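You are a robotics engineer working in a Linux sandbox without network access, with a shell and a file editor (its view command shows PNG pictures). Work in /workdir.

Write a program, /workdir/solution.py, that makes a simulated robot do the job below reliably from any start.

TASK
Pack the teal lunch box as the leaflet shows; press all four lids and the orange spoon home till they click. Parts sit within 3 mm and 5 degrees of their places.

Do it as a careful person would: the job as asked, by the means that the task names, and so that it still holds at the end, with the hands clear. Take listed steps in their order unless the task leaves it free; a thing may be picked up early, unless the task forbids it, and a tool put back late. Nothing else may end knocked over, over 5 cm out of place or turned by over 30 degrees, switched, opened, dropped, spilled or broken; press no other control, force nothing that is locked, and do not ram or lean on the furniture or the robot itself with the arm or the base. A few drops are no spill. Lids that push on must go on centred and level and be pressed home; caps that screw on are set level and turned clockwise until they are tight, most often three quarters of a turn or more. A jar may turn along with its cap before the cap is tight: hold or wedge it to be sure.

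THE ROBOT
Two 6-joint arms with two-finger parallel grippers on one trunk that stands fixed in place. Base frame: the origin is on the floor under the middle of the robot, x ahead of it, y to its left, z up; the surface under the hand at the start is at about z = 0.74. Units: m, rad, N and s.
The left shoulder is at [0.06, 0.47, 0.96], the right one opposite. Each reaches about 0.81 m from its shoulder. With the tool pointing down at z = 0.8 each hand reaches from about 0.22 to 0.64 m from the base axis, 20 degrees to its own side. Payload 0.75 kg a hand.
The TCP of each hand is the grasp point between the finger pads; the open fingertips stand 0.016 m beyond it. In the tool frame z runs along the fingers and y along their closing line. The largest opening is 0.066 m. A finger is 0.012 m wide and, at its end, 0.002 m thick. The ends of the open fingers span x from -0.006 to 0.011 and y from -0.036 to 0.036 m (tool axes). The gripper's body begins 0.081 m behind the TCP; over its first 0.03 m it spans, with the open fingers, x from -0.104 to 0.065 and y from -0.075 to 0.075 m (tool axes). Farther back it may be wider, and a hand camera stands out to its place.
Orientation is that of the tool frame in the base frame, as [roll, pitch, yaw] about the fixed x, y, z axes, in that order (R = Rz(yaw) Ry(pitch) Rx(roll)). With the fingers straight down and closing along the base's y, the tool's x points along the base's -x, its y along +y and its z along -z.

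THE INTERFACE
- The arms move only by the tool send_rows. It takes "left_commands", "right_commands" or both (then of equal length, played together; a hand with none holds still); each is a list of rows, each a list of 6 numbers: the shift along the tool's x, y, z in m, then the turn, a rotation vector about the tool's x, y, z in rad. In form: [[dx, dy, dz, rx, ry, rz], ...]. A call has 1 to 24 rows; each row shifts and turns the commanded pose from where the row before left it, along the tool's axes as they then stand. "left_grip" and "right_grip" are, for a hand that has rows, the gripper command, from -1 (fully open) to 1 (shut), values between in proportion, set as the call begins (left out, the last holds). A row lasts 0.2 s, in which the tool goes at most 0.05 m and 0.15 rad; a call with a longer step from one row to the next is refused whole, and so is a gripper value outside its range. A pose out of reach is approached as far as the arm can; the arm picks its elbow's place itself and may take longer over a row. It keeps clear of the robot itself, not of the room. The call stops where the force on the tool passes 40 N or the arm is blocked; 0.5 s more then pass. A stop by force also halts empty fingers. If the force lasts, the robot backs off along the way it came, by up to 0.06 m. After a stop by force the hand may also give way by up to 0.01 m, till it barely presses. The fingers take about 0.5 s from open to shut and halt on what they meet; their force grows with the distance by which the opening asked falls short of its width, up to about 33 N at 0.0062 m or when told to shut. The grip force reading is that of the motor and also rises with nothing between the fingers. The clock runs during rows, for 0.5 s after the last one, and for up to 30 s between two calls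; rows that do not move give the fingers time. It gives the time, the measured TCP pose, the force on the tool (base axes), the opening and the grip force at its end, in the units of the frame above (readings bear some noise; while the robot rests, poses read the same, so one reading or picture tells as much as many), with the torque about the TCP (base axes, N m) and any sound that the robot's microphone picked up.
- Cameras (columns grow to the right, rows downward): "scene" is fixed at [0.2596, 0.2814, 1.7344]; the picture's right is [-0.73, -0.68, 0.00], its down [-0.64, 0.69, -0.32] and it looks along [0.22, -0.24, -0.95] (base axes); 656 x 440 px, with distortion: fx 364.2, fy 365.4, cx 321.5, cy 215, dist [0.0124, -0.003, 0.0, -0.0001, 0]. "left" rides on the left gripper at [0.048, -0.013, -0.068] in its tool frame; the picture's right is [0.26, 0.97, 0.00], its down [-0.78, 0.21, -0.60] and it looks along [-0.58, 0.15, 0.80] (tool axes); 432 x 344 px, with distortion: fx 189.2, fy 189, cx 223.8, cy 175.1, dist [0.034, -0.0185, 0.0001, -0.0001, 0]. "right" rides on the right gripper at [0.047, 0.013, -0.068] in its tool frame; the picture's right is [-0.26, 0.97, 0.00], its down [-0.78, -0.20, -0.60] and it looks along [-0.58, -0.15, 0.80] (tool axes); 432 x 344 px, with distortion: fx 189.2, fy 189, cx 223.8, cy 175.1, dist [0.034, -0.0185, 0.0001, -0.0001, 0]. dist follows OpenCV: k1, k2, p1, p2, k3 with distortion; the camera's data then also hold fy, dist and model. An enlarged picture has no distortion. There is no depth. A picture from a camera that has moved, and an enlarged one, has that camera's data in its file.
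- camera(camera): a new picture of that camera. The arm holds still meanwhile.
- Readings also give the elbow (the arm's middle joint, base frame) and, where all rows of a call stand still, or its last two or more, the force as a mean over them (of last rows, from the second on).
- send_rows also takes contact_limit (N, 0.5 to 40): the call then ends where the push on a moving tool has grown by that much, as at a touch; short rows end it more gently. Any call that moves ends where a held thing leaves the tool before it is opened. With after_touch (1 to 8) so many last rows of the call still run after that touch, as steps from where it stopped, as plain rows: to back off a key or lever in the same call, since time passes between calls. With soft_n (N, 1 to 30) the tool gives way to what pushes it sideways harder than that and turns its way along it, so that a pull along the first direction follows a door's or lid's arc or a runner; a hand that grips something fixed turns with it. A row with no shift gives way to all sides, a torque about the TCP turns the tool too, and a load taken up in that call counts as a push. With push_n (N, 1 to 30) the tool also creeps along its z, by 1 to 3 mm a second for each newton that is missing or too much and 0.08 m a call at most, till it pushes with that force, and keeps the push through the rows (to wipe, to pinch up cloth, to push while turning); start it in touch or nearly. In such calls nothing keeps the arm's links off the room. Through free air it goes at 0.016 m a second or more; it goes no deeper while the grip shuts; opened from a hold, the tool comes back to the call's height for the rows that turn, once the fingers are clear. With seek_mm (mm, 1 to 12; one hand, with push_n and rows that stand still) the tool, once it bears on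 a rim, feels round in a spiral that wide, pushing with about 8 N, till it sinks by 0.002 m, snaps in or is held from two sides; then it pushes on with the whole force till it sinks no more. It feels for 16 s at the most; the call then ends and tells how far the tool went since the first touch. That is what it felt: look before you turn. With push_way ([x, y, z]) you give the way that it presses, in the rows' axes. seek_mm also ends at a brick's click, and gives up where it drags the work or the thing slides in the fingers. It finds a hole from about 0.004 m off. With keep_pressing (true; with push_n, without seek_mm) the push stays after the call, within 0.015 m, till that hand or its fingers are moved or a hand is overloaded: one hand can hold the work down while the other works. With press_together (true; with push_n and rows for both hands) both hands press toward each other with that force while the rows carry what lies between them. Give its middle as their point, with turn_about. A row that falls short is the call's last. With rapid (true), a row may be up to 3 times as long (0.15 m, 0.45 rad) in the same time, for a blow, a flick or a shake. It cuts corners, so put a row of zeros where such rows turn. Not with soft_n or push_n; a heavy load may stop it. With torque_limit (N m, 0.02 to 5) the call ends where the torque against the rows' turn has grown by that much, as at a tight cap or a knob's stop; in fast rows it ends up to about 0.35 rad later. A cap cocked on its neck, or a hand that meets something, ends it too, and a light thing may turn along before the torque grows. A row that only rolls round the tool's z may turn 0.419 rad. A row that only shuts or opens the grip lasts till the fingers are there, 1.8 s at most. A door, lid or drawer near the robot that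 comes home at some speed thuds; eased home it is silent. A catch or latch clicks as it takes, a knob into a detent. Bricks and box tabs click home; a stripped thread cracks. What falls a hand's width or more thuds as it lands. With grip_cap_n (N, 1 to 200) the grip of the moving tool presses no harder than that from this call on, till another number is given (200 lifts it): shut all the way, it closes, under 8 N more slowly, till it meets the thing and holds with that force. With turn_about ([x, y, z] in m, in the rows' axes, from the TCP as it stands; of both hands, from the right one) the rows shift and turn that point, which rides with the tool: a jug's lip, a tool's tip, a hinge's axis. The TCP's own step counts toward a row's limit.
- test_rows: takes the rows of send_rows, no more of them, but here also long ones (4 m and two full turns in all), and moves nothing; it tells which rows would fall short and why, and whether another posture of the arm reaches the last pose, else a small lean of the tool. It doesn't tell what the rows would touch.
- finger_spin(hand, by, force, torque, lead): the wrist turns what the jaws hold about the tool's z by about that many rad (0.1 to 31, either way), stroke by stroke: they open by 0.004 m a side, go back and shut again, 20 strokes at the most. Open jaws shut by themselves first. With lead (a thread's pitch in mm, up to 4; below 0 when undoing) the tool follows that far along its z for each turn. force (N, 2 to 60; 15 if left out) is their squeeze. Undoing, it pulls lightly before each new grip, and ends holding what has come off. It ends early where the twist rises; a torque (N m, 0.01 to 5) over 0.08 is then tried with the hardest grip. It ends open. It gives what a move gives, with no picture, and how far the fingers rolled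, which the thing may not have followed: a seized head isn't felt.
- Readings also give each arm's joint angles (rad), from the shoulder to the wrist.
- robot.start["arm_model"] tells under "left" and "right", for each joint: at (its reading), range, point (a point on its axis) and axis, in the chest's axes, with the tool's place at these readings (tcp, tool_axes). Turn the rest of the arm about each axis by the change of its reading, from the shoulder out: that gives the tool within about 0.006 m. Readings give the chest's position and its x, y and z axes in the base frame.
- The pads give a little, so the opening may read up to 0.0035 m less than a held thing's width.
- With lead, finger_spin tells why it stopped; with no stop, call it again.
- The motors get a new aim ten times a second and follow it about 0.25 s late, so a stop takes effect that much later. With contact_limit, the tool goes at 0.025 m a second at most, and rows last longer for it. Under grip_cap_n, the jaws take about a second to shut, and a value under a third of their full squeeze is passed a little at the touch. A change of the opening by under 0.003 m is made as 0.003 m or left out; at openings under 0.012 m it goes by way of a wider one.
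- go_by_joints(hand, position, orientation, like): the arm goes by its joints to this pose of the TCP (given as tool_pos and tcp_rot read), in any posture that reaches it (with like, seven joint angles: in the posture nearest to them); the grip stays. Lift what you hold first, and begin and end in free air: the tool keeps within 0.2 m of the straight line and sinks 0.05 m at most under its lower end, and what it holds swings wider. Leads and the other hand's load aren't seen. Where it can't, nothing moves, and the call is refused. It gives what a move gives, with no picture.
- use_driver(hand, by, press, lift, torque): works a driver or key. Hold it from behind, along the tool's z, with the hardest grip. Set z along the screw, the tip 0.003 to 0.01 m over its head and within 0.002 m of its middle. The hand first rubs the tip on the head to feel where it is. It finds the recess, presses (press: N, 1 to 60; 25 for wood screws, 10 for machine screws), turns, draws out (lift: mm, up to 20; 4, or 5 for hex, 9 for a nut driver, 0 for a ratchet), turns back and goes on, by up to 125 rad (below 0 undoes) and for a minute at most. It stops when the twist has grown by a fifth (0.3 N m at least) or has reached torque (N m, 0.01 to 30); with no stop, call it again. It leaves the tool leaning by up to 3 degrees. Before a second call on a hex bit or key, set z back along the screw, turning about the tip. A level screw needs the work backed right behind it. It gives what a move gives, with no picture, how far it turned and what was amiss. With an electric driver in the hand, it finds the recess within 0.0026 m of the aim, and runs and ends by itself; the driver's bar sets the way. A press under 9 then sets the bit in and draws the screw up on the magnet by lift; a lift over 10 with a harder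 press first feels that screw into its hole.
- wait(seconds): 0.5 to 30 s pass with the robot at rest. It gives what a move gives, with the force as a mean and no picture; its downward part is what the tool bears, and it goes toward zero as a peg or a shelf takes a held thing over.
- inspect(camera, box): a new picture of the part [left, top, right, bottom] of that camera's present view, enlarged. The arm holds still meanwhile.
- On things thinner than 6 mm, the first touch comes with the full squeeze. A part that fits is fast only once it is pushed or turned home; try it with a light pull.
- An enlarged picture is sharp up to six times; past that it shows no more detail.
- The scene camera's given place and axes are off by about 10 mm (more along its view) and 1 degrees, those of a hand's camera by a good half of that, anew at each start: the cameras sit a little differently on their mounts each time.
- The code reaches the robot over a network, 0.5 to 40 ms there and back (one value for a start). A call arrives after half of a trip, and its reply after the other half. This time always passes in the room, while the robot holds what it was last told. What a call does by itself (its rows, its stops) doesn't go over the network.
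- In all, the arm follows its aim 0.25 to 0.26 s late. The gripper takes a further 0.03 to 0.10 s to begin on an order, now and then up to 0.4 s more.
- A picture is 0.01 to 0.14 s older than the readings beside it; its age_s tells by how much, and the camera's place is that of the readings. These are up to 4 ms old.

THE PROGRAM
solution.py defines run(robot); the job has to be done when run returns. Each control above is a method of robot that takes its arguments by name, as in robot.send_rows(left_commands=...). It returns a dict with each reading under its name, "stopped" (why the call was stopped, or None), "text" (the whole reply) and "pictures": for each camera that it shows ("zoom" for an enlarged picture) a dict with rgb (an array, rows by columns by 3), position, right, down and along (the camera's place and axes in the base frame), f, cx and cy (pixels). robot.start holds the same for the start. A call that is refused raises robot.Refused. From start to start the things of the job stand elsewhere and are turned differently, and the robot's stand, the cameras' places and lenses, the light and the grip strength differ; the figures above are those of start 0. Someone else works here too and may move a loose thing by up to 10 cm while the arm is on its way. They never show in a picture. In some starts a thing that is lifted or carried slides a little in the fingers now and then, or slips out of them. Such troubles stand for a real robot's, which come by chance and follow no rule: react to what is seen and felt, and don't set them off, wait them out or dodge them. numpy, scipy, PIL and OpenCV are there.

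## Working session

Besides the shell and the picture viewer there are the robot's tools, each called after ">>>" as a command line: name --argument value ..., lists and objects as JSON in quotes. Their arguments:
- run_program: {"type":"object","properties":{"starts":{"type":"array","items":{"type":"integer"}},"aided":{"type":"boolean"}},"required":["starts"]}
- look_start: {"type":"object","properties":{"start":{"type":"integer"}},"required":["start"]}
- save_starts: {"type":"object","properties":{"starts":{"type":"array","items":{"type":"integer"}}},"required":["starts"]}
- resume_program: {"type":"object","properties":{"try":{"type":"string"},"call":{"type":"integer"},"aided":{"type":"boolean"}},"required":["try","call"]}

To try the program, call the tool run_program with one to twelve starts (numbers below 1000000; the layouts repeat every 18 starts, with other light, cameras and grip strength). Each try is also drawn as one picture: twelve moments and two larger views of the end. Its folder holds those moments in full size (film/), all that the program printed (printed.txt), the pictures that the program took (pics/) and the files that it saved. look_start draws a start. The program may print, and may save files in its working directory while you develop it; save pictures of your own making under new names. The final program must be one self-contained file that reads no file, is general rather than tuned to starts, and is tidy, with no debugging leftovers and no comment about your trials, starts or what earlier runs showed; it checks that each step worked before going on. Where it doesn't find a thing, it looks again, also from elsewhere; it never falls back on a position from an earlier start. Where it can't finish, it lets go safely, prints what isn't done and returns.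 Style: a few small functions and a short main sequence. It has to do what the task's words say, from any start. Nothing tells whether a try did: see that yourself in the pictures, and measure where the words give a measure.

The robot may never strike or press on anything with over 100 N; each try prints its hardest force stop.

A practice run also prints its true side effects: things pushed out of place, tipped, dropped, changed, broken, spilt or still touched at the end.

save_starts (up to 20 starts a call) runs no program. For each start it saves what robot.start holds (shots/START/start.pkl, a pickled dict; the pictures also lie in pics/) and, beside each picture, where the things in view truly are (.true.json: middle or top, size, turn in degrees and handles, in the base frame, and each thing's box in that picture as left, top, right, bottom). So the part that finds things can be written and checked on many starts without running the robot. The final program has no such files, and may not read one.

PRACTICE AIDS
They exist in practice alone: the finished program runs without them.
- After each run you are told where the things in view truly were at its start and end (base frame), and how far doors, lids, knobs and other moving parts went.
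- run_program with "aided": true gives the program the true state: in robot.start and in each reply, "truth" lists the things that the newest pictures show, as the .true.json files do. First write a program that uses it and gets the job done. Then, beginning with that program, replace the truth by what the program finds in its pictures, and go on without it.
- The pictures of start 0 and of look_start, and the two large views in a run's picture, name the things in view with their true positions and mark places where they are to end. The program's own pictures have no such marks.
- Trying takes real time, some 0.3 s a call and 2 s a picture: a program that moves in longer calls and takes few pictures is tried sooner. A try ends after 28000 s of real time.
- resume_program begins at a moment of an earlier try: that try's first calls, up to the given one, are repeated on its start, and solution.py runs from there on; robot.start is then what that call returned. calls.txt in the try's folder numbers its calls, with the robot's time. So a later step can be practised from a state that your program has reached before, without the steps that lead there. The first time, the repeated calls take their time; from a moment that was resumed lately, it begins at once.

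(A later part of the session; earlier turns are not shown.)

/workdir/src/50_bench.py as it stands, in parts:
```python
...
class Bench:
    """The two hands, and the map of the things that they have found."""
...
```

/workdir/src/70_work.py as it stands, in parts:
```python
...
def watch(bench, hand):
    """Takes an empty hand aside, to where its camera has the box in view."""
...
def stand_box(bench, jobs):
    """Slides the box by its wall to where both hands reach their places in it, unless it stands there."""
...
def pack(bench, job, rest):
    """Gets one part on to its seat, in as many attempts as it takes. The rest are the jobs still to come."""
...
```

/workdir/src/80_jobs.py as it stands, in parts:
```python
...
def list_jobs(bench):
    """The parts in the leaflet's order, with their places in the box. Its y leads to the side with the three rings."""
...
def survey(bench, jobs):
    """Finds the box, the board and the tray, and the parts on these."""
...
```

```bash
cd /workdir; cat src/70_work.py src/80_jobs.py
```

```text
# ---------------------------------------------------------------- moving and looking

VIEWS = ((0.55, 65, 0), (0.42, 72, 25), (0.42, 55, -25), (0.45, 85, 0))  # distance, elevation and bearing


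def above(bench, hand, tool, margin, gap):
    """That tool pose over the given one in which hand and load stay gap above all that is within margin of them."""
    depth = Relief(bench.standing(), tool[:3, 3], margin).depth(tool, hand.hull())
    return raised(tool, max(depth + gap, 0))


def travel(bench, hand, goal):
    """Goes to goal over the top of all things."""
    tops = [apply(thing.pose, thing.points)[:, 2].max() for thing in bench.standing() if thing.radius < 0.3]
    ceiling, hull = max(tops + [TABLE + 0.06]) + 0.025, hand.hull()
    start, end = (raised(tool, max(ceiling - apply(tool, hull)[:, 2].min(), 0)) for tool in (hand.tool.pose, goal))
    hand.go(start, end, goal, speed=FAST)


def snap(eyes, *things):
    """Pictures by these eyes; one that is far from the things takes a close-up of them."""
    points = np.vstack([apply(thing.pose, thing.points) for thing in things])
    return {eye: eye.picture(points if norm(points.mean(0) - eye.tool.pose[:3, 3]) > 0.2 else None) for eye in eyes}


def watch(bench, hand):
    """Takes an empty hand aside, to where its camera has the box in view."""
    goal = hand.view(bench.box.pose[:3, 3] + (0, 0, 0.12), 0.39, 29)
    if not hand.load and norm(offset(hand.tool.pose, goal)[:3]) > 0.04:
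        travel(bench, hand, goal)
        if bench.box.found:
            bench.adjust(snap([hand], bench.box), bench.box)


def viewpoints(bench, middle):
    """Gives one eye after another that has middle in view: the overhead one, then the nearer empty hand from several sides."""
    for hand in bench.hands:
        watch(bench, hand)
    yield bench.overhead
    hand = min(bench.hands, key=lambda hand: norm(hand.shoulder - middle) + (hand.load is not None))
    hand.grip(WIDE_OPEN)
    for view in VIEWS:
        travel(bench, hand, hand.view(middle, *view))
        yield hand


def seek(bench, things, middle, reach, holders=()):
    """Looks for things around middle from one viewpoint after another. Holders gives likely places, by a thing's name."""
    for eye in viewpoints(bench, middle):
        pictures = {eye: eye.picture(middle + grid((1, 1, 0), 1) * (reach + min(thing.radius for thing in things) / 2))}
        bench.adjust(pictures)
        for thing in [thing for thing in things if not thing.found]:
            likely = [place for place in dict(holders).get(thing.name, ()) if len(bench.vacant(thing, place[None, :3, 3]))]
            if not bench.choose(thing, pictures, likely, STANDING, 0.4):
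                bench.choose(thing, pictures, bench.candidates(thing, pictures[eye], middle, reach))
            if thing.found and thing.radius > 0.1:
                bench.adjust(pictures, loose={thing: STANDING if likely else ROUGH})
        if all(thing.found for thing in things):
            return True
    return False


def find_again(bench, thing):
    """Looks for a thing that is not where the map has it: nearby first, then farther around."""
    thing.attach(None)
    thing.found, middle, yaw = False, thing.pose[:3, 3] * (1, 1, 0) + (0, 0, TABLE), yaw_of(thing.pose)
    if not any(seek(bench, [thing], middle, reach) for reach in (0.13, 0.3)):
        raise Trouble(f"the {thing.name} is not to be found")
    if (thing.ends > 1 or thing in bench.trays) and np.cos(yaw_of(thing.pose) - yaw) < 0:
        thing.local = thing.local @ at(yaw=180)
    if thing not in [bench.box] + bench.trays:
        inside = (np.abs(inv(bench.box.pose) @ thing.pose)[:2, 3] < (0.11, 0.075)).all()
        thing.attach(bench.box if inside else min(bench.trays, key=lambda tray: norm((tray.pose - thing.pose)[:3, 3])))


def take_stock(bench):
    """Looks from above whether all things are where the map has them, and finds those that aren't."""
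    for hand in bench.hands:
        watch(bench, hand)
    for base in [bench.box] + bench.trays:
        pictures = snap([bench.overhead], base)
        matches = bench.adjust(pictures, base) if base.found else {}
        if total(matches, bench.family(base)).share < 0.35:
            find_again(bench, base)
            matches = bench.adjust(snap([bench.overhead], base), base)
        for thing in bench.family(base)[1:]:
            if thing in matches and matches[thing].count > 25 and matches[thing].share < 0.25 and base in bench.trays:
                thing.found = False
    for thing in bench.kit:
        if not thing.found:
            find_again(bench, thing)


def require(bench, matches, thing, least):
    """Counts a thing as lost unless it and what it carries have shown in the pictures."""
    if max(matches[thing].share, total(matches, bench.family(thing)).share) < least:
        thing.found = False
        raise Trouble(f"the {thing.name} is not where it was")


# ---------------------------------------------------------------- handling things

def take(bench, hand, thing, grip, grips, squeeze=200):
    """Grips a thing, after two looks from close by."""
    watch(bench, bench.other(hand))
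    hand.grip(WIDE_OPEN)
    travel(bench, hand, above(bench, hand, thing.pose @ grip, 25 * MM, 25 * MM))
    for _ in range(2):
        pictures = snap([hand], thing)
        require(bench, bench.adjust(pictures, thing), thing, 0.4)
        if thing.ends > 1 and bench.choose(thing, pictures, [thing.local, thing.local @ at(yaw=180)], PACKED, lead=10) > 1:
            raise Trouble(f"the {thing.name} lies the other way round")
        gate = above(bench, hand, thing.pose @ grip, 7 * MM, 6 * MM)
        if hand.miss(gate, TIP) > 1.5 * MM:
            hand.approach(raised(gate, 12 * MM), gate, TIP, 1.5 * MM)
    hand.grip(grips.loose if bench.box in thing.chain()[1:] else grips.wide)
    if not hand.lower(TIP, thing.pose @ grip):
        raise Trouble(f"the fingers met something on their way down to the {thing.name}")
    hand.creep(thing.pose @ grip, TIP, 2 * MM)
    hand.grip(0, squeeze)
    if not hand.holds(grips.width):
        raise Trouble(f"the fingers did not close on the {thing.name} as they should")


def let_go(bench, hand, grips):
    """Opens the fingers a little, and draws them straight up till they are clear."""
    hand.relax()
    hand.grip(grips.loose)
    hand.load = None
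    hand.go(above(bench, hand, hand.tool.pose, 10 * MM, 20 * MM))


def stand_box(bench, jobs):
    """Slides the box by its wall to where both hands reach their places in it, unless it stands there."""
    box, slide = bench.box, choose_stand(bench, jobs)
    if slide:
        hand, grip, stand = slide
        try:
            take(bench, hand, box, grip, WALL_GRIPS)
            box.attach(hand.tool)
            hand.go(stand @ inv(box.local))
        finally:
            box.local, box.parent = flat(*box.pose[:2, 3], TABLE, yaw_of(box.pose)), None
            let_go(bench, hand, WALL_GRIPS)
        find_again(bench, box)


def fetch(bench, job):
    """Takes a thing and lifts it clear."""
    hand, thing = job.hand, job.thing
    grip, hold = choose_grip(bench, job)
    take(bench, hand, thing, grip, job.grips, job.squeeze)
    if bench.box not in thing.chain():
        job.origin = thing.parent, thing.local
    miss = apply(inv(hand.tool.pose) @ thing.pose @ grip, TIP) - TIP
    thing.local, thing.parent, hand.load = pose(miss * (1, 0, 1)) @ inv(hold), hand.tool, thing
    hand.go(raised(hand.tool.pose, 25 * MM), speed=SLOW)


def check_load(bench, job):
    """Sees how the held thing lies in the fingers and to its host. A host that it covers is taken as it was last seen."""
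    hand, thing, base = job.hand, job.thing, job.host.chain()[-1]
    if not hand.holds(job.grips.width):
        raise Trouble(f"the {thing.name} has slipped out")
    pictures = snap([*bench.hands] + [bench.overhead] * job.covers, base, thing)
    fixed = [base, bench.other(hand), bench.overhead] * job.covers
    matches = bench.adjust(pictures, base, fixed=fixed)
    if matches[thing].share < 0.7 and bench.has_slid(hand, pictures):
        matches = bench.adjust(pictures, base, fixed=fixed)
    require(bench, matches, base, 0.25)


def aim(bench, job, tool, step, play):
    """Brings the held thing to a step from its seat, and looks whether it is there."""
    hand = job.hand
    for _ in range(3):
        spot = apply(job.thing.local, job.thing.middle)
        hand.approach(above(bench, hand, raised(tool(step), 12 * MM), 4 * MM, 8 * MM), tool(step), spot, play)
        check_load(bench, job)
        if hand.miss(tool(step), spot) < 1.4 * play:
            break


def insert(bench, job):
    """Brings the held thing to its first gate, and lowers it through the others. Tells whether it has got to its seat."""
    hand, thing, (gate, *gates) = job.hand, job.thing, job.gates
    way_round, rise = choose_seat(bench, job)

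    def tool(step):
        return job.place @ step @ way_round @ inv(thing.local)

    aim(bench, job, tool, raised(gate, (above(bench, hand, tool(gate), 6 * MM, 6 * MM) - tool(gate))[2, 3]), 2.5 * MM)
    aim(bench, job, tool, gate, job.play)
    spot = apply(thing.local, thing.middle)
    if job.soft:
        if not hand.lower(spot, *map(tool, gates), tool(pose((0, 0, rise + 3 * MM)))):
            return False
        check_load(bench, job)
        hand.creep(tool(pose((0, 0, rise + 2 * MM))), spot, 1.2 * MM)
    hand.lower(spot, *map(tool, [] if job.soft else gates), tool(pose((0, 0, rise - 1.5 * MM))))
    check_load(bench, job)
    aside, height, tilt = job.misfit()
    return aside < 4.5 * MM and height < rise + job.stroke + 3.5 * MM and (tilt < 1.1 * DEG or not job.covers)


def deliver(bench, job):
    """Puts the held thing on its seat, and lets go."""
    hand, thing, clicks = job.hand, job.thing, job.hand.clicks
    watch(bench, bench.other(hand))
    if job.covers:
        require(bench, bench.adjust(snap([bench.other(hand), bench.overhead], job.host), job.host), job.host, 0.4)
    hover = job.place @ job.gates[0] @ choose_seat(bench, job)[0] @ inv(thing.local)
    travel(bench, hand, above(bench, hand, hover, 25 * MM, 25 * MM))
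    check_load(bench, job)
    if not insert(bench, job):
        raise Trouble(f"the {thing.name} did not go down on to its seat")
    if job.push:
        hand.press(job.push, apply(thing.local, thing.middle))
    job.clicked = hand.clicks > clicks
    thing.attach(job.host)
    thing.local[2, 3] = job.seat[2, 3] + job.stroke * (not job.clicked)
    let_go(bench, hand, job.grips)


def check_seat(bench, job):
    """Looks where a thing has come to lie."""
    thing, base = job.thing, job.host.chain()[-1]
    job.hand.grip(WIDE_OPEN)
    matches = bench.adjust(snap(bench.hands, base), base, {thing: RELEASED})
    if job.clicked:
        thing.local = job.seat @ at(yaw=yaw_of(inv(job.seat) @ thing.local) / DEG * (thing.period < np.pi))
        return
    require(bench, matches, thing, 0.3)
    if not job.seated():
        raise Trouble(f"the {thing.name} does not sit right")
    if not job.stroke:
        thing.local = flat(*apply(thing.local, thing.middle)[:2], job.seat[2, 3], yaw_of(thing.local))


def tamp(bench, job):
    """Presses a thing home with the shut fingertips."""
    hand, thing, clicks = job.hand, job.thing, job.hand.clicks
    top = apply(thing.pose, (*apply(job.grips.tools[0, 0], TIP)[:2], thing.points[:, 2].max()))
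    goal = pose(top - apply(hand.tool.pose, TIP)) @ hand.tool.pose
    hand.grip(0)
    hand.approach(raised(goal, 22 * MM), raised(goal, 10 * MM), TIP, 1.5 * MM)
    hand.lower(TIP, goal)
    hand.press(36, TIP)
    job.clicked = hand.clicks > clicks
    hand.go(above(bench, hand, hand.tool.pose, 10 * MM, 20 * MM))


def put_back(bench, job):
    """Sets the held thing down where it came from."""
    host, seat = job.origin
    deliver(bench, replace(job, host=host, seat=seat, gates=(at(z=22),), stroke=0, push=0, covers=False))


def recover(bench, job):
    """After a mishap: frees the hand from what it touches, and finds what has been lost."""
    hand, thing = job.hand, job.thing
    if hand.load and not hand.holds(job.grips.width):
        thing.attach(None)
        hand.load, thing.found = None, False
    if hand.load:
        hand.go(above(bench, hand, raised(hand.tool.pose, 10 * MM), 6 * MM, 10 * MM))
    else:
        hand.grip(max(hand.width + 3 * MM, job.grips.loose))
        hand.go(above(bench, hand, raised(hand.tool.pose, 30 * MM), 10 * MM, 20 * MM))
    lost = not all(other.found for other in bench.kit)
    if hand.load and (lost or job.covers):
        host, seat = job.origin
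        travel(bench, hand, raised(pose((host.pose @ seat - thing.pose)[:3, 3]) @ hand.tool.pose, 0.07))
    if lost:
        take_stock(bench)


def pack(bench, job, rest):
    """Gets one part on to its seat, in as many attempts as it takes. The rest are the jobs still to come."""
    bad_hold = False
    for attempt in range(9):
        try:
            if attempt:
                recover(bench, job)
            if job.hand.load and (bad_hold or attempt % 4 == 0):
                put_back(bench, job)
            if not job.hand.load:
                if attempt or bench.family(bench.box) == [bench.box]:
                    stand_box(bench, [job] + rest)
                fetch(bench, job)
            deliver(bench, job)
            check_seat(bench, job)
            for _ in range(2):
                if not job.done():
                    tamp(bench, job)
                    check_seat(bench, job)
            if job.done():
                return
        except Trouble as trouble:
            bad_hold = isinstance(trouble, BadHold)
            print(f"{job.thing.name}: {trouble}")
    raise Trouble(f"the {job.thing.name} could not be packed")


# ---------------------------------------------------------------- the leaflet

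def list_jobs(bench):
    """The parts in the leaflet's order, with their places in the box. Its y leads to the side with the three rings."""
    box, left, right = bench.box, bench.left, bench.right
    rolls = ((0, 0), (5, 1), (-5, 1), (10, 4), (-10, 4), (16, 9), (-16, 9))

    def along(z, *spots):
        return [(x, 0, z, yaw, cost) for x, cost in spots for yaw in (0, 180)]

    def divider(name, shape, seat, spots, gates, **symmetry):
        grips = Grips(3, along(30, *spots), (0, 12, 24, 35, 43), rolls)
        return Job(bench.add(name, shape, **symmetry), right, box, seat, grips, gates, play=0.7 * MM, drop=15 * MM)

    jobs = [divider("long divider", divider_shape(221, (3, 9, 35, 41)), at(0, 12.5, 4.3), ((-20, 0), (-55, 0.8), (65, 1)),
                    (at(-2.5, 0, 62, tilt=2.5), at(-2.5, 0, 54, tilt=2.5), at(1.5, 0, 54, tilt=2.5), at(1.5, 0, 45, tilt=2), at(z=36)), ends=2)]
    jobs += [divider("short divider", divider_shape(86), at(x, -32.5, 4.3, 90), ((0, 0), (16, 0.5), (-16, 0.5), (30, 1.5), (-30, 1.5)),
                     (at(2, 0, 56), at(2, 0, 50), at(-1, 0, 50), at(z=40)), period=180) for x in (6, 38)]
    pots = {colour: bench.add(f"{colour} {filling} pot", pot_shape(colour), 15)
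            for colour, filling in (("green", "guacamole"), ("red", "salsa"), ("yellow", "queso"))}
    jobs += [Job(pot, left, box, at(x, 45, 4.3), Grips(48.5, [(0, 0, 25, 0, 0)]), (at(z=12),), drop=4 * MM)
             for pot, x in zip(pots.values(), (-70, 0, 70))]
    jobs += [Job(bench.add(f"{colour} pot lid", pot_lid_shape(colour), 15), left, pot, at(z=32), Grips(57, [(0, 0, 2.5, 0, 0)]),
                 (at(z=11),), play=0.8 * MM, stroke=4 * MM, push=8) for colour, pot in pots.items()]
    roll = Grips(36, [(x, 0, 15, 0, abs(x) / 3) for x in (0, -12, 12)], rolls=[(a, abs(a) / 20) for a in range(-24, 25, 8)], is_round=True)
    jobs += [Job(bench.add("foil burrito", burrito_shape(), 180), left, box, at(-53.2, y, 4.3), roll,
                 (at(0, inward, 56), at(0, inward, 28)), drop=18 * MM, squeeze=6, soft=True) for y, inward in ((-54.3, 7), (-10.8, -3))]
    jobs += [Job(bench.add("blue ice pack", ice_shape(), 180), left, box, at(22, -32.5, 4.3, 90), Grips(20, [(0, 0, 37, 0, 0)]),
                 (at(z=50),), drop=10 * MM, soft=True),
             Job(bench.add("mandarin", mandarin_shape(), 15), left, box, at(75.2, -32.5, 4.3), Grips(50, [(0, 0, 14, 0, 0)]),
                 (at(z=56),), drop=10 * MM, squeeze=6, soft=True)]
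    lid = bench.add("lunch box lid", box_lid_shape(), ends=2)
    return jobs + [Job(lid, right, box, at(z=52), Grips(16, along(12, (0, 0), (15, 1), (-15, 1)), rolls=rolls[:3]),
                       (at(z=9),), play=0.6 * MM, stroke=1 * MM, push=36, covers=True),
                   Job(bench.add("orange spoon", spoon_shape()), right, lid, at(20.5, -50, 9),
                       Grips(12, along(3, (-20, 0), (-10, 0.5), (-30, 0.5)), rolls=rolls[:3]), (at(z=13),), play=0.7 * MM, stroke=9 * MM, push=32)]


def survey(bench, jobs):
    """Finds the box, the board and the tray, and the parts on these."""
    for hand in bench.hands:
        hand.find_mount()
        watch(bench, hand)
        if not hand.mount_known:
            hand.find_mount()
    if not any(seek(bench, [bench.box], bench.box.pose[:3, 3], reach) for reach in (0.16, 0.3)):
        raise Trouble("the box is not to be found")
    for hand, name, width, colour in ((bench.left, "board", 228, "wood"), (bench.right, "tray", 268, "dark")):
        tray, parts = bench.add(name, tray_shape(width, colour), 180), [job.thing for job in jobs if job.hand is hand]
        if not any(seek(bench, [tray], bench.box.pose[:3, 3] - (0.04, 0.28 * hand.sign, 0), reach) for reach in (0.12, 0.2)):
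            raise Trouble(f"the {name} is not to be found")
        tray.local = max((tray.local @ turned for turned in tray.symmetries), key=lambda place: place[0, 1])
        bench.trays.append(tray)
        surroundings = bench.add("surroundings", surroundings_shape(width, -hand.sign))
        surroundings.parent, surroundings.found = tray, True
        holders = {"long divider": [tray.pose @ at(0, 85, 4, yaw) for yaw in (0, 180)],
                   "short divider": [tray.pose @ at(x, 142, 4) for x in (60, -60)]}
        if not any(seek(bench, parts, tray.pose[:3, 3], reach, holders) for reach in (0.18, 0.3)):
            raise Trouble("not found: " + ", ".join(part.name for part in parts if not part.found))
        for part in parts:
            part.attach(tray)
    for hand in bench.hands:
        bench.adjust(snap([hand], bench.box))
```

```bash
cd /workdir; cat dev/rec.py dev/e10.py dev/e12.py dev/w.py; cat lg mk show
```

```text
import pickle, time, os, traceback
np.set_printoptions(precision=2, suppress=True, linewidth=220)
LOG = open('log.txt', 'w'); U = spread(1, 1, 1, 1, 1, 1); TAP = None; T0 = time.time()
import builtins
def say(*a): builtins.print(f'[{len(TAP.log)} {TAP.time:.0f} {time.time() - T0:.0f}]', *a, file=LOG, flush=True)
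class Tap:
    """records every call"""
    def __init__(s, robot):
        s.r = robot; s.start = robot.start; s.Refused = robot.Refused; s.log = [('start', {}, dict(robot.start), None)]; s.tag = None; s.truth = {}; s.time = 0; s.limit = 1500; s.seen = {}; s.see(robot.start)
    def see(s, r):
        if r.get('truth'): s.truth = r['truth']; s.seen.update({x['name']: [x] for x in s.truth})
    def __getattr__(s, name):
        def f(**kw):
            if s.time > s.limit: raise TimeoutError
            r = getattr(s.r, name)(**kw); s.log.append((name, kw, r, s.tag)); s.see(r); s.time = r.get('time', s.time)
            odd = {k: v for k, v in r.items() if v is not None and not k.startswith(('left', 'right', 'chest')) and 'times;' not in k and 'allow a turn' not in k and 'so far' not in k and k not in ('text', 'truth', 'pictures', 'time')}
            if odd or any(w in r.get('text', '') for w in ('click', 'thud', 'sound', 'heard')): say('   !!', odd, [l for l in r['text'].split('\n') if any(w in l for w in ('click', 'thud', 'sound', 'heard'))])
            return r
        return f
    def save(s): pickle.dump(s.log, open('log.pkl', 'wb'))
def overlay(P, bodies, scene, k=2, reach=2, gamma=0.75):
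    im = (255 * (np.clip(P.rgb, 0, 255) / 255) ** gamma).astype(np.uint8)
    im = cv2.resize(im, None, fx=k, fy=k, interpolation=cv2.INTER_CUBIC)
    for l in trace(P, bodies, scene, fine=True):
        e, c = find_edges(P, l, reach); j = (np.abs(e) + 99 * (c == 0)).argmin(1); m, c = e[np.arange(len(j)), j], c[np.arange(len(j)), j]; px = P.project(apply(l.body.pose, l.points))[0]
        for u, mm, cc in zip(px, m, c):
            col = (0, 255, 0) if cc > 0 and abs(mm) < 0.6 else (255, 255, 0) if cc > 0 and abs(mm) < 1.3 else (255, 0, 0) if cc > 0 else (255, 0, 255)
            cv2.circle(im, tuple(np.round(((u + .5) * k - .5) * 8).astype(int)), 9, col, -1, cv2.LINE_AA, 3)
    return im
def short(n): return ''.join(w[:3] for w in n.split())
def state(b):
    fr = b.kit + [f for h in (*b.hands, b.overhead) for f in (h.tool, h.camera)]
    return dict(frames=[(f.local.copy(), fr.index(f.parent) if f.parent else None, f.found) for f in fr], names=[t.name for t in b.kit], over=b.overhead.doubt,
                hands=[dict(bias=h.bias.copy(), memories=h.memories[-1:], doubt=h.doubt, q=h.q.copy(), width=h.width, load=b.kit.index(h.load) if h.load else None, arm=h.forearm.local, lead=h.lead.copy(), command=h.command.copy(), mount_known=h.mount_known) for h in b.hands])
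STATES = []
def versus(b, thing, host):
    """map and truth: thing in the host's frame"""
    def true(t):
        c = [x for x in TAP.truth if x['name'] == t.name] or getattr(TAP, 'seen', {}).get(t.name) if t is host else [x for x in TAP.truth if x['name'] == t.name]
        if not c: return None
        x = min(c, key=lambda x: norm(t.pose[:2, 3] - x['centre'][:2])); return flat(*x['centre'], x['yaw'] * DEG)
    a, h = true(thing), true(host)
    if a is None or h is None: return ''
    m = inv(h) @ a
    c = lambda t: pose((t.points.min(0) + t.points.max(0)) / 2); e = inv(host.pose @ c(host)) @ thing.pose @ c(thing)
    return f'true {m[:3, 3] / MM} yaw {yaw_of(m) / DEG:.0f} tilt {[x.get("tilt") for x in TAP.truth if x["name"] == thing.name]} map-true {(e - m)[:3, 3] / MM}'
def spy():
    g = globals(); adjust = Bench.adjust
    def adjust2(b, pictures, focus=None, loose=(), fixed=()):
        before = {h: h.tool.local for h in pictures}; n = len(TAP.log); STATES.append((n, TAP.tag, [h.side for h in pictures], focus and b.kit.index(focus), {b.kit.index(k): v for k, v in dict(loose).items()}, state(b)))
        M = adjust(b, pictures, focus, loose, fixed)
        say('  look', *[f'{h.side[0]} {offset(before[h], h.tool.local) / U}' for h in pictures], ' '.join(f'{short(t.name)}:{m.share:.2f}/{m.count}' for t, m in M.items() if m.count > 9))
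        for h, P in pictures.items():
            cv2.imwrite(f'v{n:04d}{h.side[0]}.jpg', overlay(P, b.things() + h.fingers, b.scene())[..., ::-1])
            if h.load: say('    in hand', h.load.local[:3, 3] / MM, Rotation.from_matrix(h.load.local[:3, :3]).as_euler('xyz') / DEG, ' in box', offset(np.eye(4), inv(b.box.pose) @ h.load.pose) / U, versus(b, h.load, b.box))
        return M
    Bench.adjust = adjust2
    swoop = Arm.swoop
    def swoop2(h, top, goal, spot):
        swoop(h, top, goal, spot); say('  swoop', offset(goal @ pose(spot), h.read @ pose(spot)) / U, 'dq', (h.q - h.solve(goal)) * 1000)
    Arm.swoop = swoop2
    lower = Hand.lower
    def lower2(h, spot, *goals):
        ok = lower(h, spot, *goals); say('  lower', ok, offset(goals[-1] @ pose(spot), h.tool.pose @ pose(spot)) / U); return ok
    Hand.lower = lower2
    press = Arm.press
    def press2(h, *a, **k):
        r = h.read; n = len(TAP.log); ok = press(h, *a, **k); say('  press', offset(r, h.read) / U, ' '.join('%.1f:%.0f%s' % ((x[2][h.side + '_tool_pos'][2] - r[2, 3]) / MM, x[2][h.side + '_force'][2], '*' * bool(x[2].get('heard'))) for x in TAP.log[n:])); return ok
    Arm.press = press2
    creep = Hand.creep
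    def creep2(h, goal, spot, play):
        n = len(TAP.log); creep(h, goal, spot, play)
        if len(TAP.log) > n: say('  creep', len(TAP.log) - n, (apply(h.tool.pose, spot) - apply(goal, spot)) / MM)
    Hand.creep = creep2
    slid = Bench.has_slid
    def slid2(b, h, P):
        l = h.load.local; r = slid(b, h, P)
        if r: say('SLID', offset(l, h.load.local) / U)
        return r
    Bench.has_slid = slid2
    g['print'] = lambda *a: say('TROUBLE', *a)
    cs = g['check_seat']
    def cs2(b, job):
        try: cs(b, job)
        finally: say('END', job.thing.name, np.array(job.misfit()) / U[[0, 0, 3]], 'clicked' * job.clicked, versus(b, job.thing, b.box))
    g['check_seat'] = cs2
    grip = Hand.grip
    def grip2(h, w, *a):
        grip(h, w, *a); say(f'  grip {h.side[0]} {w / MM:.1f} -> {h.width / MM:.1f}', TAP.log[-1][2][h.side + '_grip_force'])
    Hand.grip = grip2
    def traced(name, show):
        f = g[name]
        def f2(*a, **k):
            say(name, *[x.thing.name if isinstance(x, Job) else getattr(x, 'name', getattr(x, 'side', '')) for x in a[1:]]); t = time.process_time()
            r = f(*a, **k)
            if show: say(' ', name, '->', show(r, *a), f'cpu {time.process_time() - t:.1f}')
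            return r
        g[name] = f2
    def eul(m): return f'{apply(m, TIP) / MM} {Rotation.from_matrix(m[:3, :3] @ about_y(np.pi)).as_euler("yxz") / DEG}'
    for name, show in dict(seek=lambda r, *a: r, find_again=None, tamp=None, put_back=None, fetch=None, deliver=None, take_stock=None, choose_grip=lambda r, *a: (eul(r[0]), eul(r[1])[-16:]), choose_seat=lambda r, *a: (round(yaw_of(r[0]) / DEG), round(r[1] / MM, 1)),
                           choose_stand=lambda r, b, *a: (b.box.pose[:2, 3] / MM, round(yaw_of(b.box.pose) / DEG), r and (r[0].side, eul(r[1]), r[2][:2, 3] / MM, round(yaw_of(r[2]) / DEG)))).items():
        if name in g: traced(name, show)
def run(robot):
    global TAP
    TAP = Tap(robot); spy()
    try: main(TAP)
    except Exception: say(traceback.format_exc())
    finally: TAP.save(); pickle.dump(STATES, open('states.pkl', 'wb')); say('cpu', time.process_time())
SUBSETS = {15: (13, 14), 2: (13, 14), 10: (13, 14), 12: (3, 6, 13, 14), 3: (0, 1, 2), 7: (0, 1, 2), 4: (3, 5, 6, 8), 5: (0, 9, 10)}
def main(R):
    start = int(os.getcwd().split('start')[-1])
    b = Bench(R); jobs = list_jobs(b); R.limit = 420 if start in SUBSETS else 1500
    survey(b, jobs)
    for t in b.things()[:-4]:
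        c = [x for x in R.start.get('truth', []) if x['name'] == t.name]
    say('survey', *[f'{short(t.name)} {versus(b, t, b.box).split("map-true")[-1]}' for t in b.things()[1:4]])
    jobs = [jobs[k] for k in SUBSETS.get(start, range(15))]
    if jobs[0].thing.name != 'long divider': stand_box(b, jobs)
        R.tag = job.thing.name
        pack(b, job, jobs[k + 1:])
    for h in b.hands: watch(b, h)
def main(R):
    b = Bench(R); jobs = list_jobs(b); R.limit = 200
    survey(b, jobs)
    TAP.truth = R.start['truth']
    say('survey', *[f'{short(t.name)} {versus(b, t, b.box).split("map-true")[-1]}' for t in b.things()[1:-4]])
    tr = {x['name']: x for x in R.start['truth']}
    say('yaws', *[f'{short(t.name)} {wrap(yaw_of(t.pose) - tr[t.name]["yaw"] * DEG) / DEG:.0f}' for t in b.things() if t.ends > 1 or 'spoon' in t.name], (b.box.pose[:3, 3] - tr[b.box.name]['centre']) / MM)
    take_stock(b)
# offline helpers on top of the real sources
import sys, glob, pickle, time, json, os
sys.path.insert(0, '/workdir/dev')
from sheet import load, pic, mosaic, sheet
for f in sorted(glob.glob('/workdir/src/*.py')): exec(compile(open(f).read(), f, 'exec'))
exec(open('/workdir/dev/rec.py').read().replace("open('log.txt', 'w')", "sys.stdout").replace('def run(', 'def run_('))
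def given(p): return pose(p['position'], Rotation.from_matrix(np.array([p['right'], p['down'], p['along']]).T).as_matrix())
draw = overlay
def ms(M): return ' '.join(f'{short(b.name)}:{m.share:.2f}/{m.count}' for b, m in M.items() if m.count)
def eul(m): return f'{apply(m, TIP) / MM} {Rotation.from_matrix(m[:3, :3] @ about_y(np.pi)).as_euler("yxz") / DEG}'
def true_bench(s):
    """a bench with the map filled from the truth of a saved start"""
    class F: start = pickle.load(open(f'/workdir/shots/{s}/start.pkl', 'rb'))
    tr = json.load(open(glob.glob(f'/workdir/shots/{s}/pics/*scene.true.json')[0])); tr = tr if isinstance(tr, list) else tr.get('things', tr)
    b = Bench(F); jobs = list_jobs(b); tr = list(tr)
    for t in b.kit:
        x = next(x for x in tr if x['name'] == t.name); tr.remove(x)
        t.local = flat(*x['centre'][:2], TABLE + .004 * (t is not b.box), x['yaw'] * DEG); t.found = True
    tray = b.add('tray', tray_shape(268, 'dark'), 180); tray.local = jobs[0].thing.local @ at(0, -83, -4)
    board = b.add('board', tray_shape(228, 'wood'), 180)
    pots = np.mean([j.thing.pose[:3, 3] for j in jobs[3:6]], 0); y = wrap(yaw_of(jobs[9].thing.pose) + np.pi / 2, np.pi) - np.pi / 2
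    board.local = flat(*pots[:2], TABLE, y) @ at(0, -133)
    for t, w, i in ((tray, 268, -1), (board, 228, 1)):
        t.found = True; u = b.add('surroundings', surroundings_shape(w, i)); u.parent, u.found = t, True
    b.trays = [board, tray]
    return b, jobs
class Replay:
    """the looks of a run, with the map as it stood before each"""
    def __init__(s, run):
        s.L = pickle.load(open(f'/workdir/runs/{run}/log.pkl', 'rb')); s.S = pickle.load(open(f'/workdir/runs/{run}/states.pkl', 'rb'))
    def at(s, n, which=0):
        global TAP
        e = [x for x in s.S if x[0] == n][which]; st = e[-1]
        class F: start = s.L[0][2]
        b = Bench(F); jobs = list_jobs(b)
        for nm in st['names'][len(b.kit):]:
            if nm == 'surroundings': b.add(nm, surroundings_shape(*((228, 1) if b.kit[-1].name == 'board' else (268, -1))))
            else: b.add(nm, tray_shape(*((228, 'wood') if nm == 'board' else (268, 'dark'))), 180)
        fr = b.kit + [f for h in (*b.hands, b.overhead) for f in (h.tool, h.camera)]; b.overhead.doubt = st.get('over', 1); b.trays = [t for t in b.kit if t.name in ('board', 'tray')]
        for h, d in zip(b.hands, st['hands']):
            h.__dict__.update(d); h.load = b.kit[d['load']] if d['load'] is not None else None; h.read = h.forward(h.q); h.forearm.local = d.get('arm', h.forearm.local)
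            for f, w in zip(h.fingers, (1, -1)): f.local = pose((0, w * h.width / 2, 0))
        for f, (l, p, fo) in zip(fr, st['frames']): f.local, f.parent, f.found = l, fr[p] if p is not None else None, fo
        P = {}
        for side in e[2]:
            h = getattr(b, side.replace('scene', 'overhead')); r = [x[2] for x in s.L[:n] if x[0] == 'inspect' and x[1]['camera'] == side][-1]; P[h] = Picture(r['pictures']['zoom'], h.camera)
        class T: truth = ([x[2]['truth'] for x in s.L[:n] if x[2].get('truth')] or [[]])[-1]; log = []; time = 0
        TAP = T
        focus = b.kit[e[3]] if len(e) > 5 and e[3] is not None else None
        return b, jobs, P, focus, {b.kit[k]: v for k, v in e[-2].items()}
def views(b, P, k=2): return [overlay(p, b.things() + h.fingers, b.scene(), k) for h, p in P.items()]
def save(ims, cols=2):
    w = min(864, 1728 // cols); ims = [cv2.resize(i, (w, w * 688 // 864), interpolation=cv2.INTER_AREA) for i in ims]
    while len(ims) % cols: ims.append(ims[0] * 0)
    cv2.imwrite('/workdir/pics/a.png', np.vstack([np.hstack(ims[i:i + cols]) for i in range(0, len(ims), cols)])[..., ::-1])
#!/usr/bin/env python3
# lg RUN [from to] [-v]: compact log
import sys,re
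a=[x for x in sys.argv[1:] if x[0]!='-']; v='-v' in sys.argv; q='-q' in sys.argv
lo,hi=(int(a[1]),int(a[2])) if len(a)>2 else (16,10**9)
cur=''; out=[]; n=0
def rnd(t): return re.sub(r'\s+',' ',re.sub(r'-?\d+\.\d*',lambda m:('%.1f'%float(m.group())).replace('-0.0','0').replace('.0','') if ':' not in t[max(0,m.start()-1):m.start()] else m.group()[1:],t)).replace('[ ','[').replace(' ]',']')
for l in open(f'/workdir/runs/{a[0]}/log.txt'):
    m=re.match(r'\[(\d+) (\d+) \d+\] (.*)',l)
    if not m:
        if lo<=n<=hi: print(l.rstrip()[:200])
        continue
    n,t=int(m.group(1)),m.group(3).strip()
    w=t.split()
    if 'stops so far' in t and 'stopped' not in t and 'heard' not in t: continue
    if w[0] in('fetch','deliver','tamp'): cur=''.join(x[:3] for x in w[1:])
    if not lo<=n<=hi or (w[0] in('choose_grip','choose_seat','choose_stand','seek') and '->' not in t): continue
    if q and w[0] in('look','in','swoop','grip','choose_seat','deliver','seek'): continue
    if w[0]=='swoop':
        if not v: continue
    if w[0]=='grip' and not v and w[2]!='0.0': continue
    if w[0]=='look': t=' '.join(x for x in w if ':' not in x or x.startswith(('teal',cur or 'teal')))
    if w[0]=='in' and not v: t=t[t.index('in box'):]; t='   '+re.sub(r'true \[.*?\] yaw \S+ ','',t)
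    print(n,rnd(t)[:260])
#!/bin/bash
# mk dev/x.py : solution.py = sources + recorder + experiment
cd /workdir; cat src/*.py dev/rec.py "$@" > solution.py; python3 -m py_compile solution.py
#!/bin/bash
# show RUN cols names... : overlays side by side into pics/a.png
cd /workdir; rm -f pics/a.png; python3 - "$@" <<'PY'
import sys,cv2,numpy as np,glob
run,cols,names=sys.argv[1],int(sys.argv[2]),sys.argv[3:]
ims=[]
for n in names:
    r=run
    if ':' in n: r,n=n.split(':')
    f=f'runs/{r}/v{int(n[:-1]):04d}{n[-1]}.jpg'; im=cv2.resize(cv2.imread(f),(864,688))
    w=min(864,1728//cols); im=cv2.resize(im,(w,w*688//864),interpolation=cv2.INTER_AREA); cv2.putText(im,r+' '+n,(4,16),0,.5,(255,255,255),1); ims.append(im)
while len(ims)%cols: ims.append(ims[0]*0)
cv2.imwrite('pics/a.png',np.vstack([np.hstack(ims[i:i+cols]) for i in range(0,len(ims),cols)]))
PY
```

```bash
cd /workdir; ./lg 017_start4 0 99 | cut -c1-250 | tail -22; ./lg 017_start6 0 99 | cut -c1-250 | tail -22
```

```text
13 look s [0 0.1 -0.1 0 0 0] tealunbox:.78/67
13 seek -> True cpu 1.5
14 look s [0 0.1 -0.6 0 0 0] tealunbox:.78/51
14 look s [0 0 -0.8 0 0 0] tealunbox:.78/51
17 look r [4.2 -0.6 -1.7 2.3 2.6 2.6] tealunbox:.77/69
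17 look r [-0.1 0 0.1 0 0 0] tealunbox:.76/70
19 look r [-4.6 -0.4 -1.9 0.4 0.2 -0.1] tealunbox:.69/77
21 look r [-0.3 -3.1 1.2 -2 -0.3 -0.5] tealunbox:.69/24
21 seek -> True cpu 10.1
22 look l [-0.5 0.1 -2.5 0.1 0.2 0.1] tealunbox:.84/168
23 look r [-0.2 -0.1 -0.1 0 0.1 0] tealunbox:.54/48
23 survey londiv [4 2.7 0.1] shodiv [10.4 10.7 0.1] shodiv [6.9 7.9 0.1] greguapot [0 -0.4 0.1] redsalpot [-0.8 0.1 0.1] yelquepot [-0.3 -0.1 0.1] grepotlid [-0.9 0.7 0.6] redpotlid [-0.4 0.3 0.6] yelpotlid [-1.5 1.5 0.6] foibur [-6.5 6.3 0.1] foibur
23 yaws tealunbox -1 londiv 1 lunboxlid 1 oraspo 1 [-27.2 5.1 -29]
23 take_stock
25 look r [-0.6 -0.5 -0.9 0 -0.1 0.2] tealunbox:.77/179
26 look s [0 -0.1 0 0 -0.1 -0.1] tealunbox:.75/224
27 look s [0 0 1.6 0 0 0] tealunbox:.94/60
28 look s [-0.1 0 1.1 0 0 0] tealunbox:.89/33
28 find_again short divider
29 look s [0.2 0.1 -3.3 0 0 0] tealunbox:.87/75
29 seek -> True cpu 0.8
29 cpu 20.4
15 look l [-3.2 0.1 -0.7 0.3 0.1 0.9] tealunbox:.83/153
16 look s [0 0 -0.2 0 0 0] tealunbox:.69/107
16 look s [0.2 -0.1 0.5 0 0 0] tealunbox:.69/108
16 seek -> True cpu 1.8
17 look s [0 0 0.4 0 0 0] tealunbox:.68/114
17 look s [0 0 0.2 0 0 0] tealunbox:.68/114
17 look s [0 0.1 -0.1 0 0 0] tealunbox:.68/114
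20 look r [17.8 -2.9 3.6 -0.9 1 0.9] tealunbox:.78/28
20 seek -> True cpu 6.8
21 look l [-0.2 0.1 -1.8 0.3 0.2 -0.1] tealunbox:.83/165
22 look r [0 0 0.3 0 -0.1 0] tealunbox:.81/71
22 survey londiv [1.4 -0.8 0.1] shodiv [2.5 -0.6 0.1] shodiv [1 7.2 0.1] greguapot [-0.5 -0.7 0.1] redsalpot [-0.3 -1.5 0.1] yelquepot [-0.4 -1 0.1] grepotlid [0.5 -0.4 0.6] redpotlid [0.3 -0.1 0.6] yelpotlid [0.2 -1.1 0.6] foibur [0.5 0 0.1] foibur 
22 yaws tealunbox -0 londiv -0 lunboxlid -1 oraspo -0 [14.4 -5.9 -29]
22 take_stock
24 look r [-4.3 -3.9 -2.9 -0.3 -1.2 -0.5] tealunbox:.82/144
25 look s [0.1 0.1 1.5 0 0 0] tealunbox:.97/179
26 look s [0 0 -0.2 0 0 0] tealunbox:.83/42
27 look s [0 0.1 1.7 0 0 0] tealunbox:.75/88
27 find_again short divider
28 look s [0 0 0.4 0 0 0] tealunbox:.83/54
28 seek -> True cpu 0.6
28 cpu 16.5
```

```bash
cd /workdir; cat > dev/e13.py <<'EOF'
SUBSETS = {15: (13, 14), 2: (13, 14), 10: (13, 14), 12: (13, 14), 3: (0, 1, 2, 11, 12), 7: (0, 1, 2, 9, 10, 11, 12), 5: (0, 1, 9, 10), 4: (0, 1, 2, 11, 12)}
def main(R):
    start = int(os.getcwd().split('start')[-1])
    b = Bench(R); jobs = list_jobs(b); R.limit = 520 if start in SUBSETS else 1500
    survey(b, jobs)
    jobs = [jobs[k] for k in SUBSETS.get(start, range(15))]
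    if jobs[0].thing.name != 'long divider': stand_box(b, jobs)
    for k, job in enumerate(jobs):
        R.tag = job.thing.name
        pack(b, job, jobs[k + 1:])
    for h in b.hands: watch(b, h)
EOF
./mk dev/e13.py
```

```text
(no output)
```

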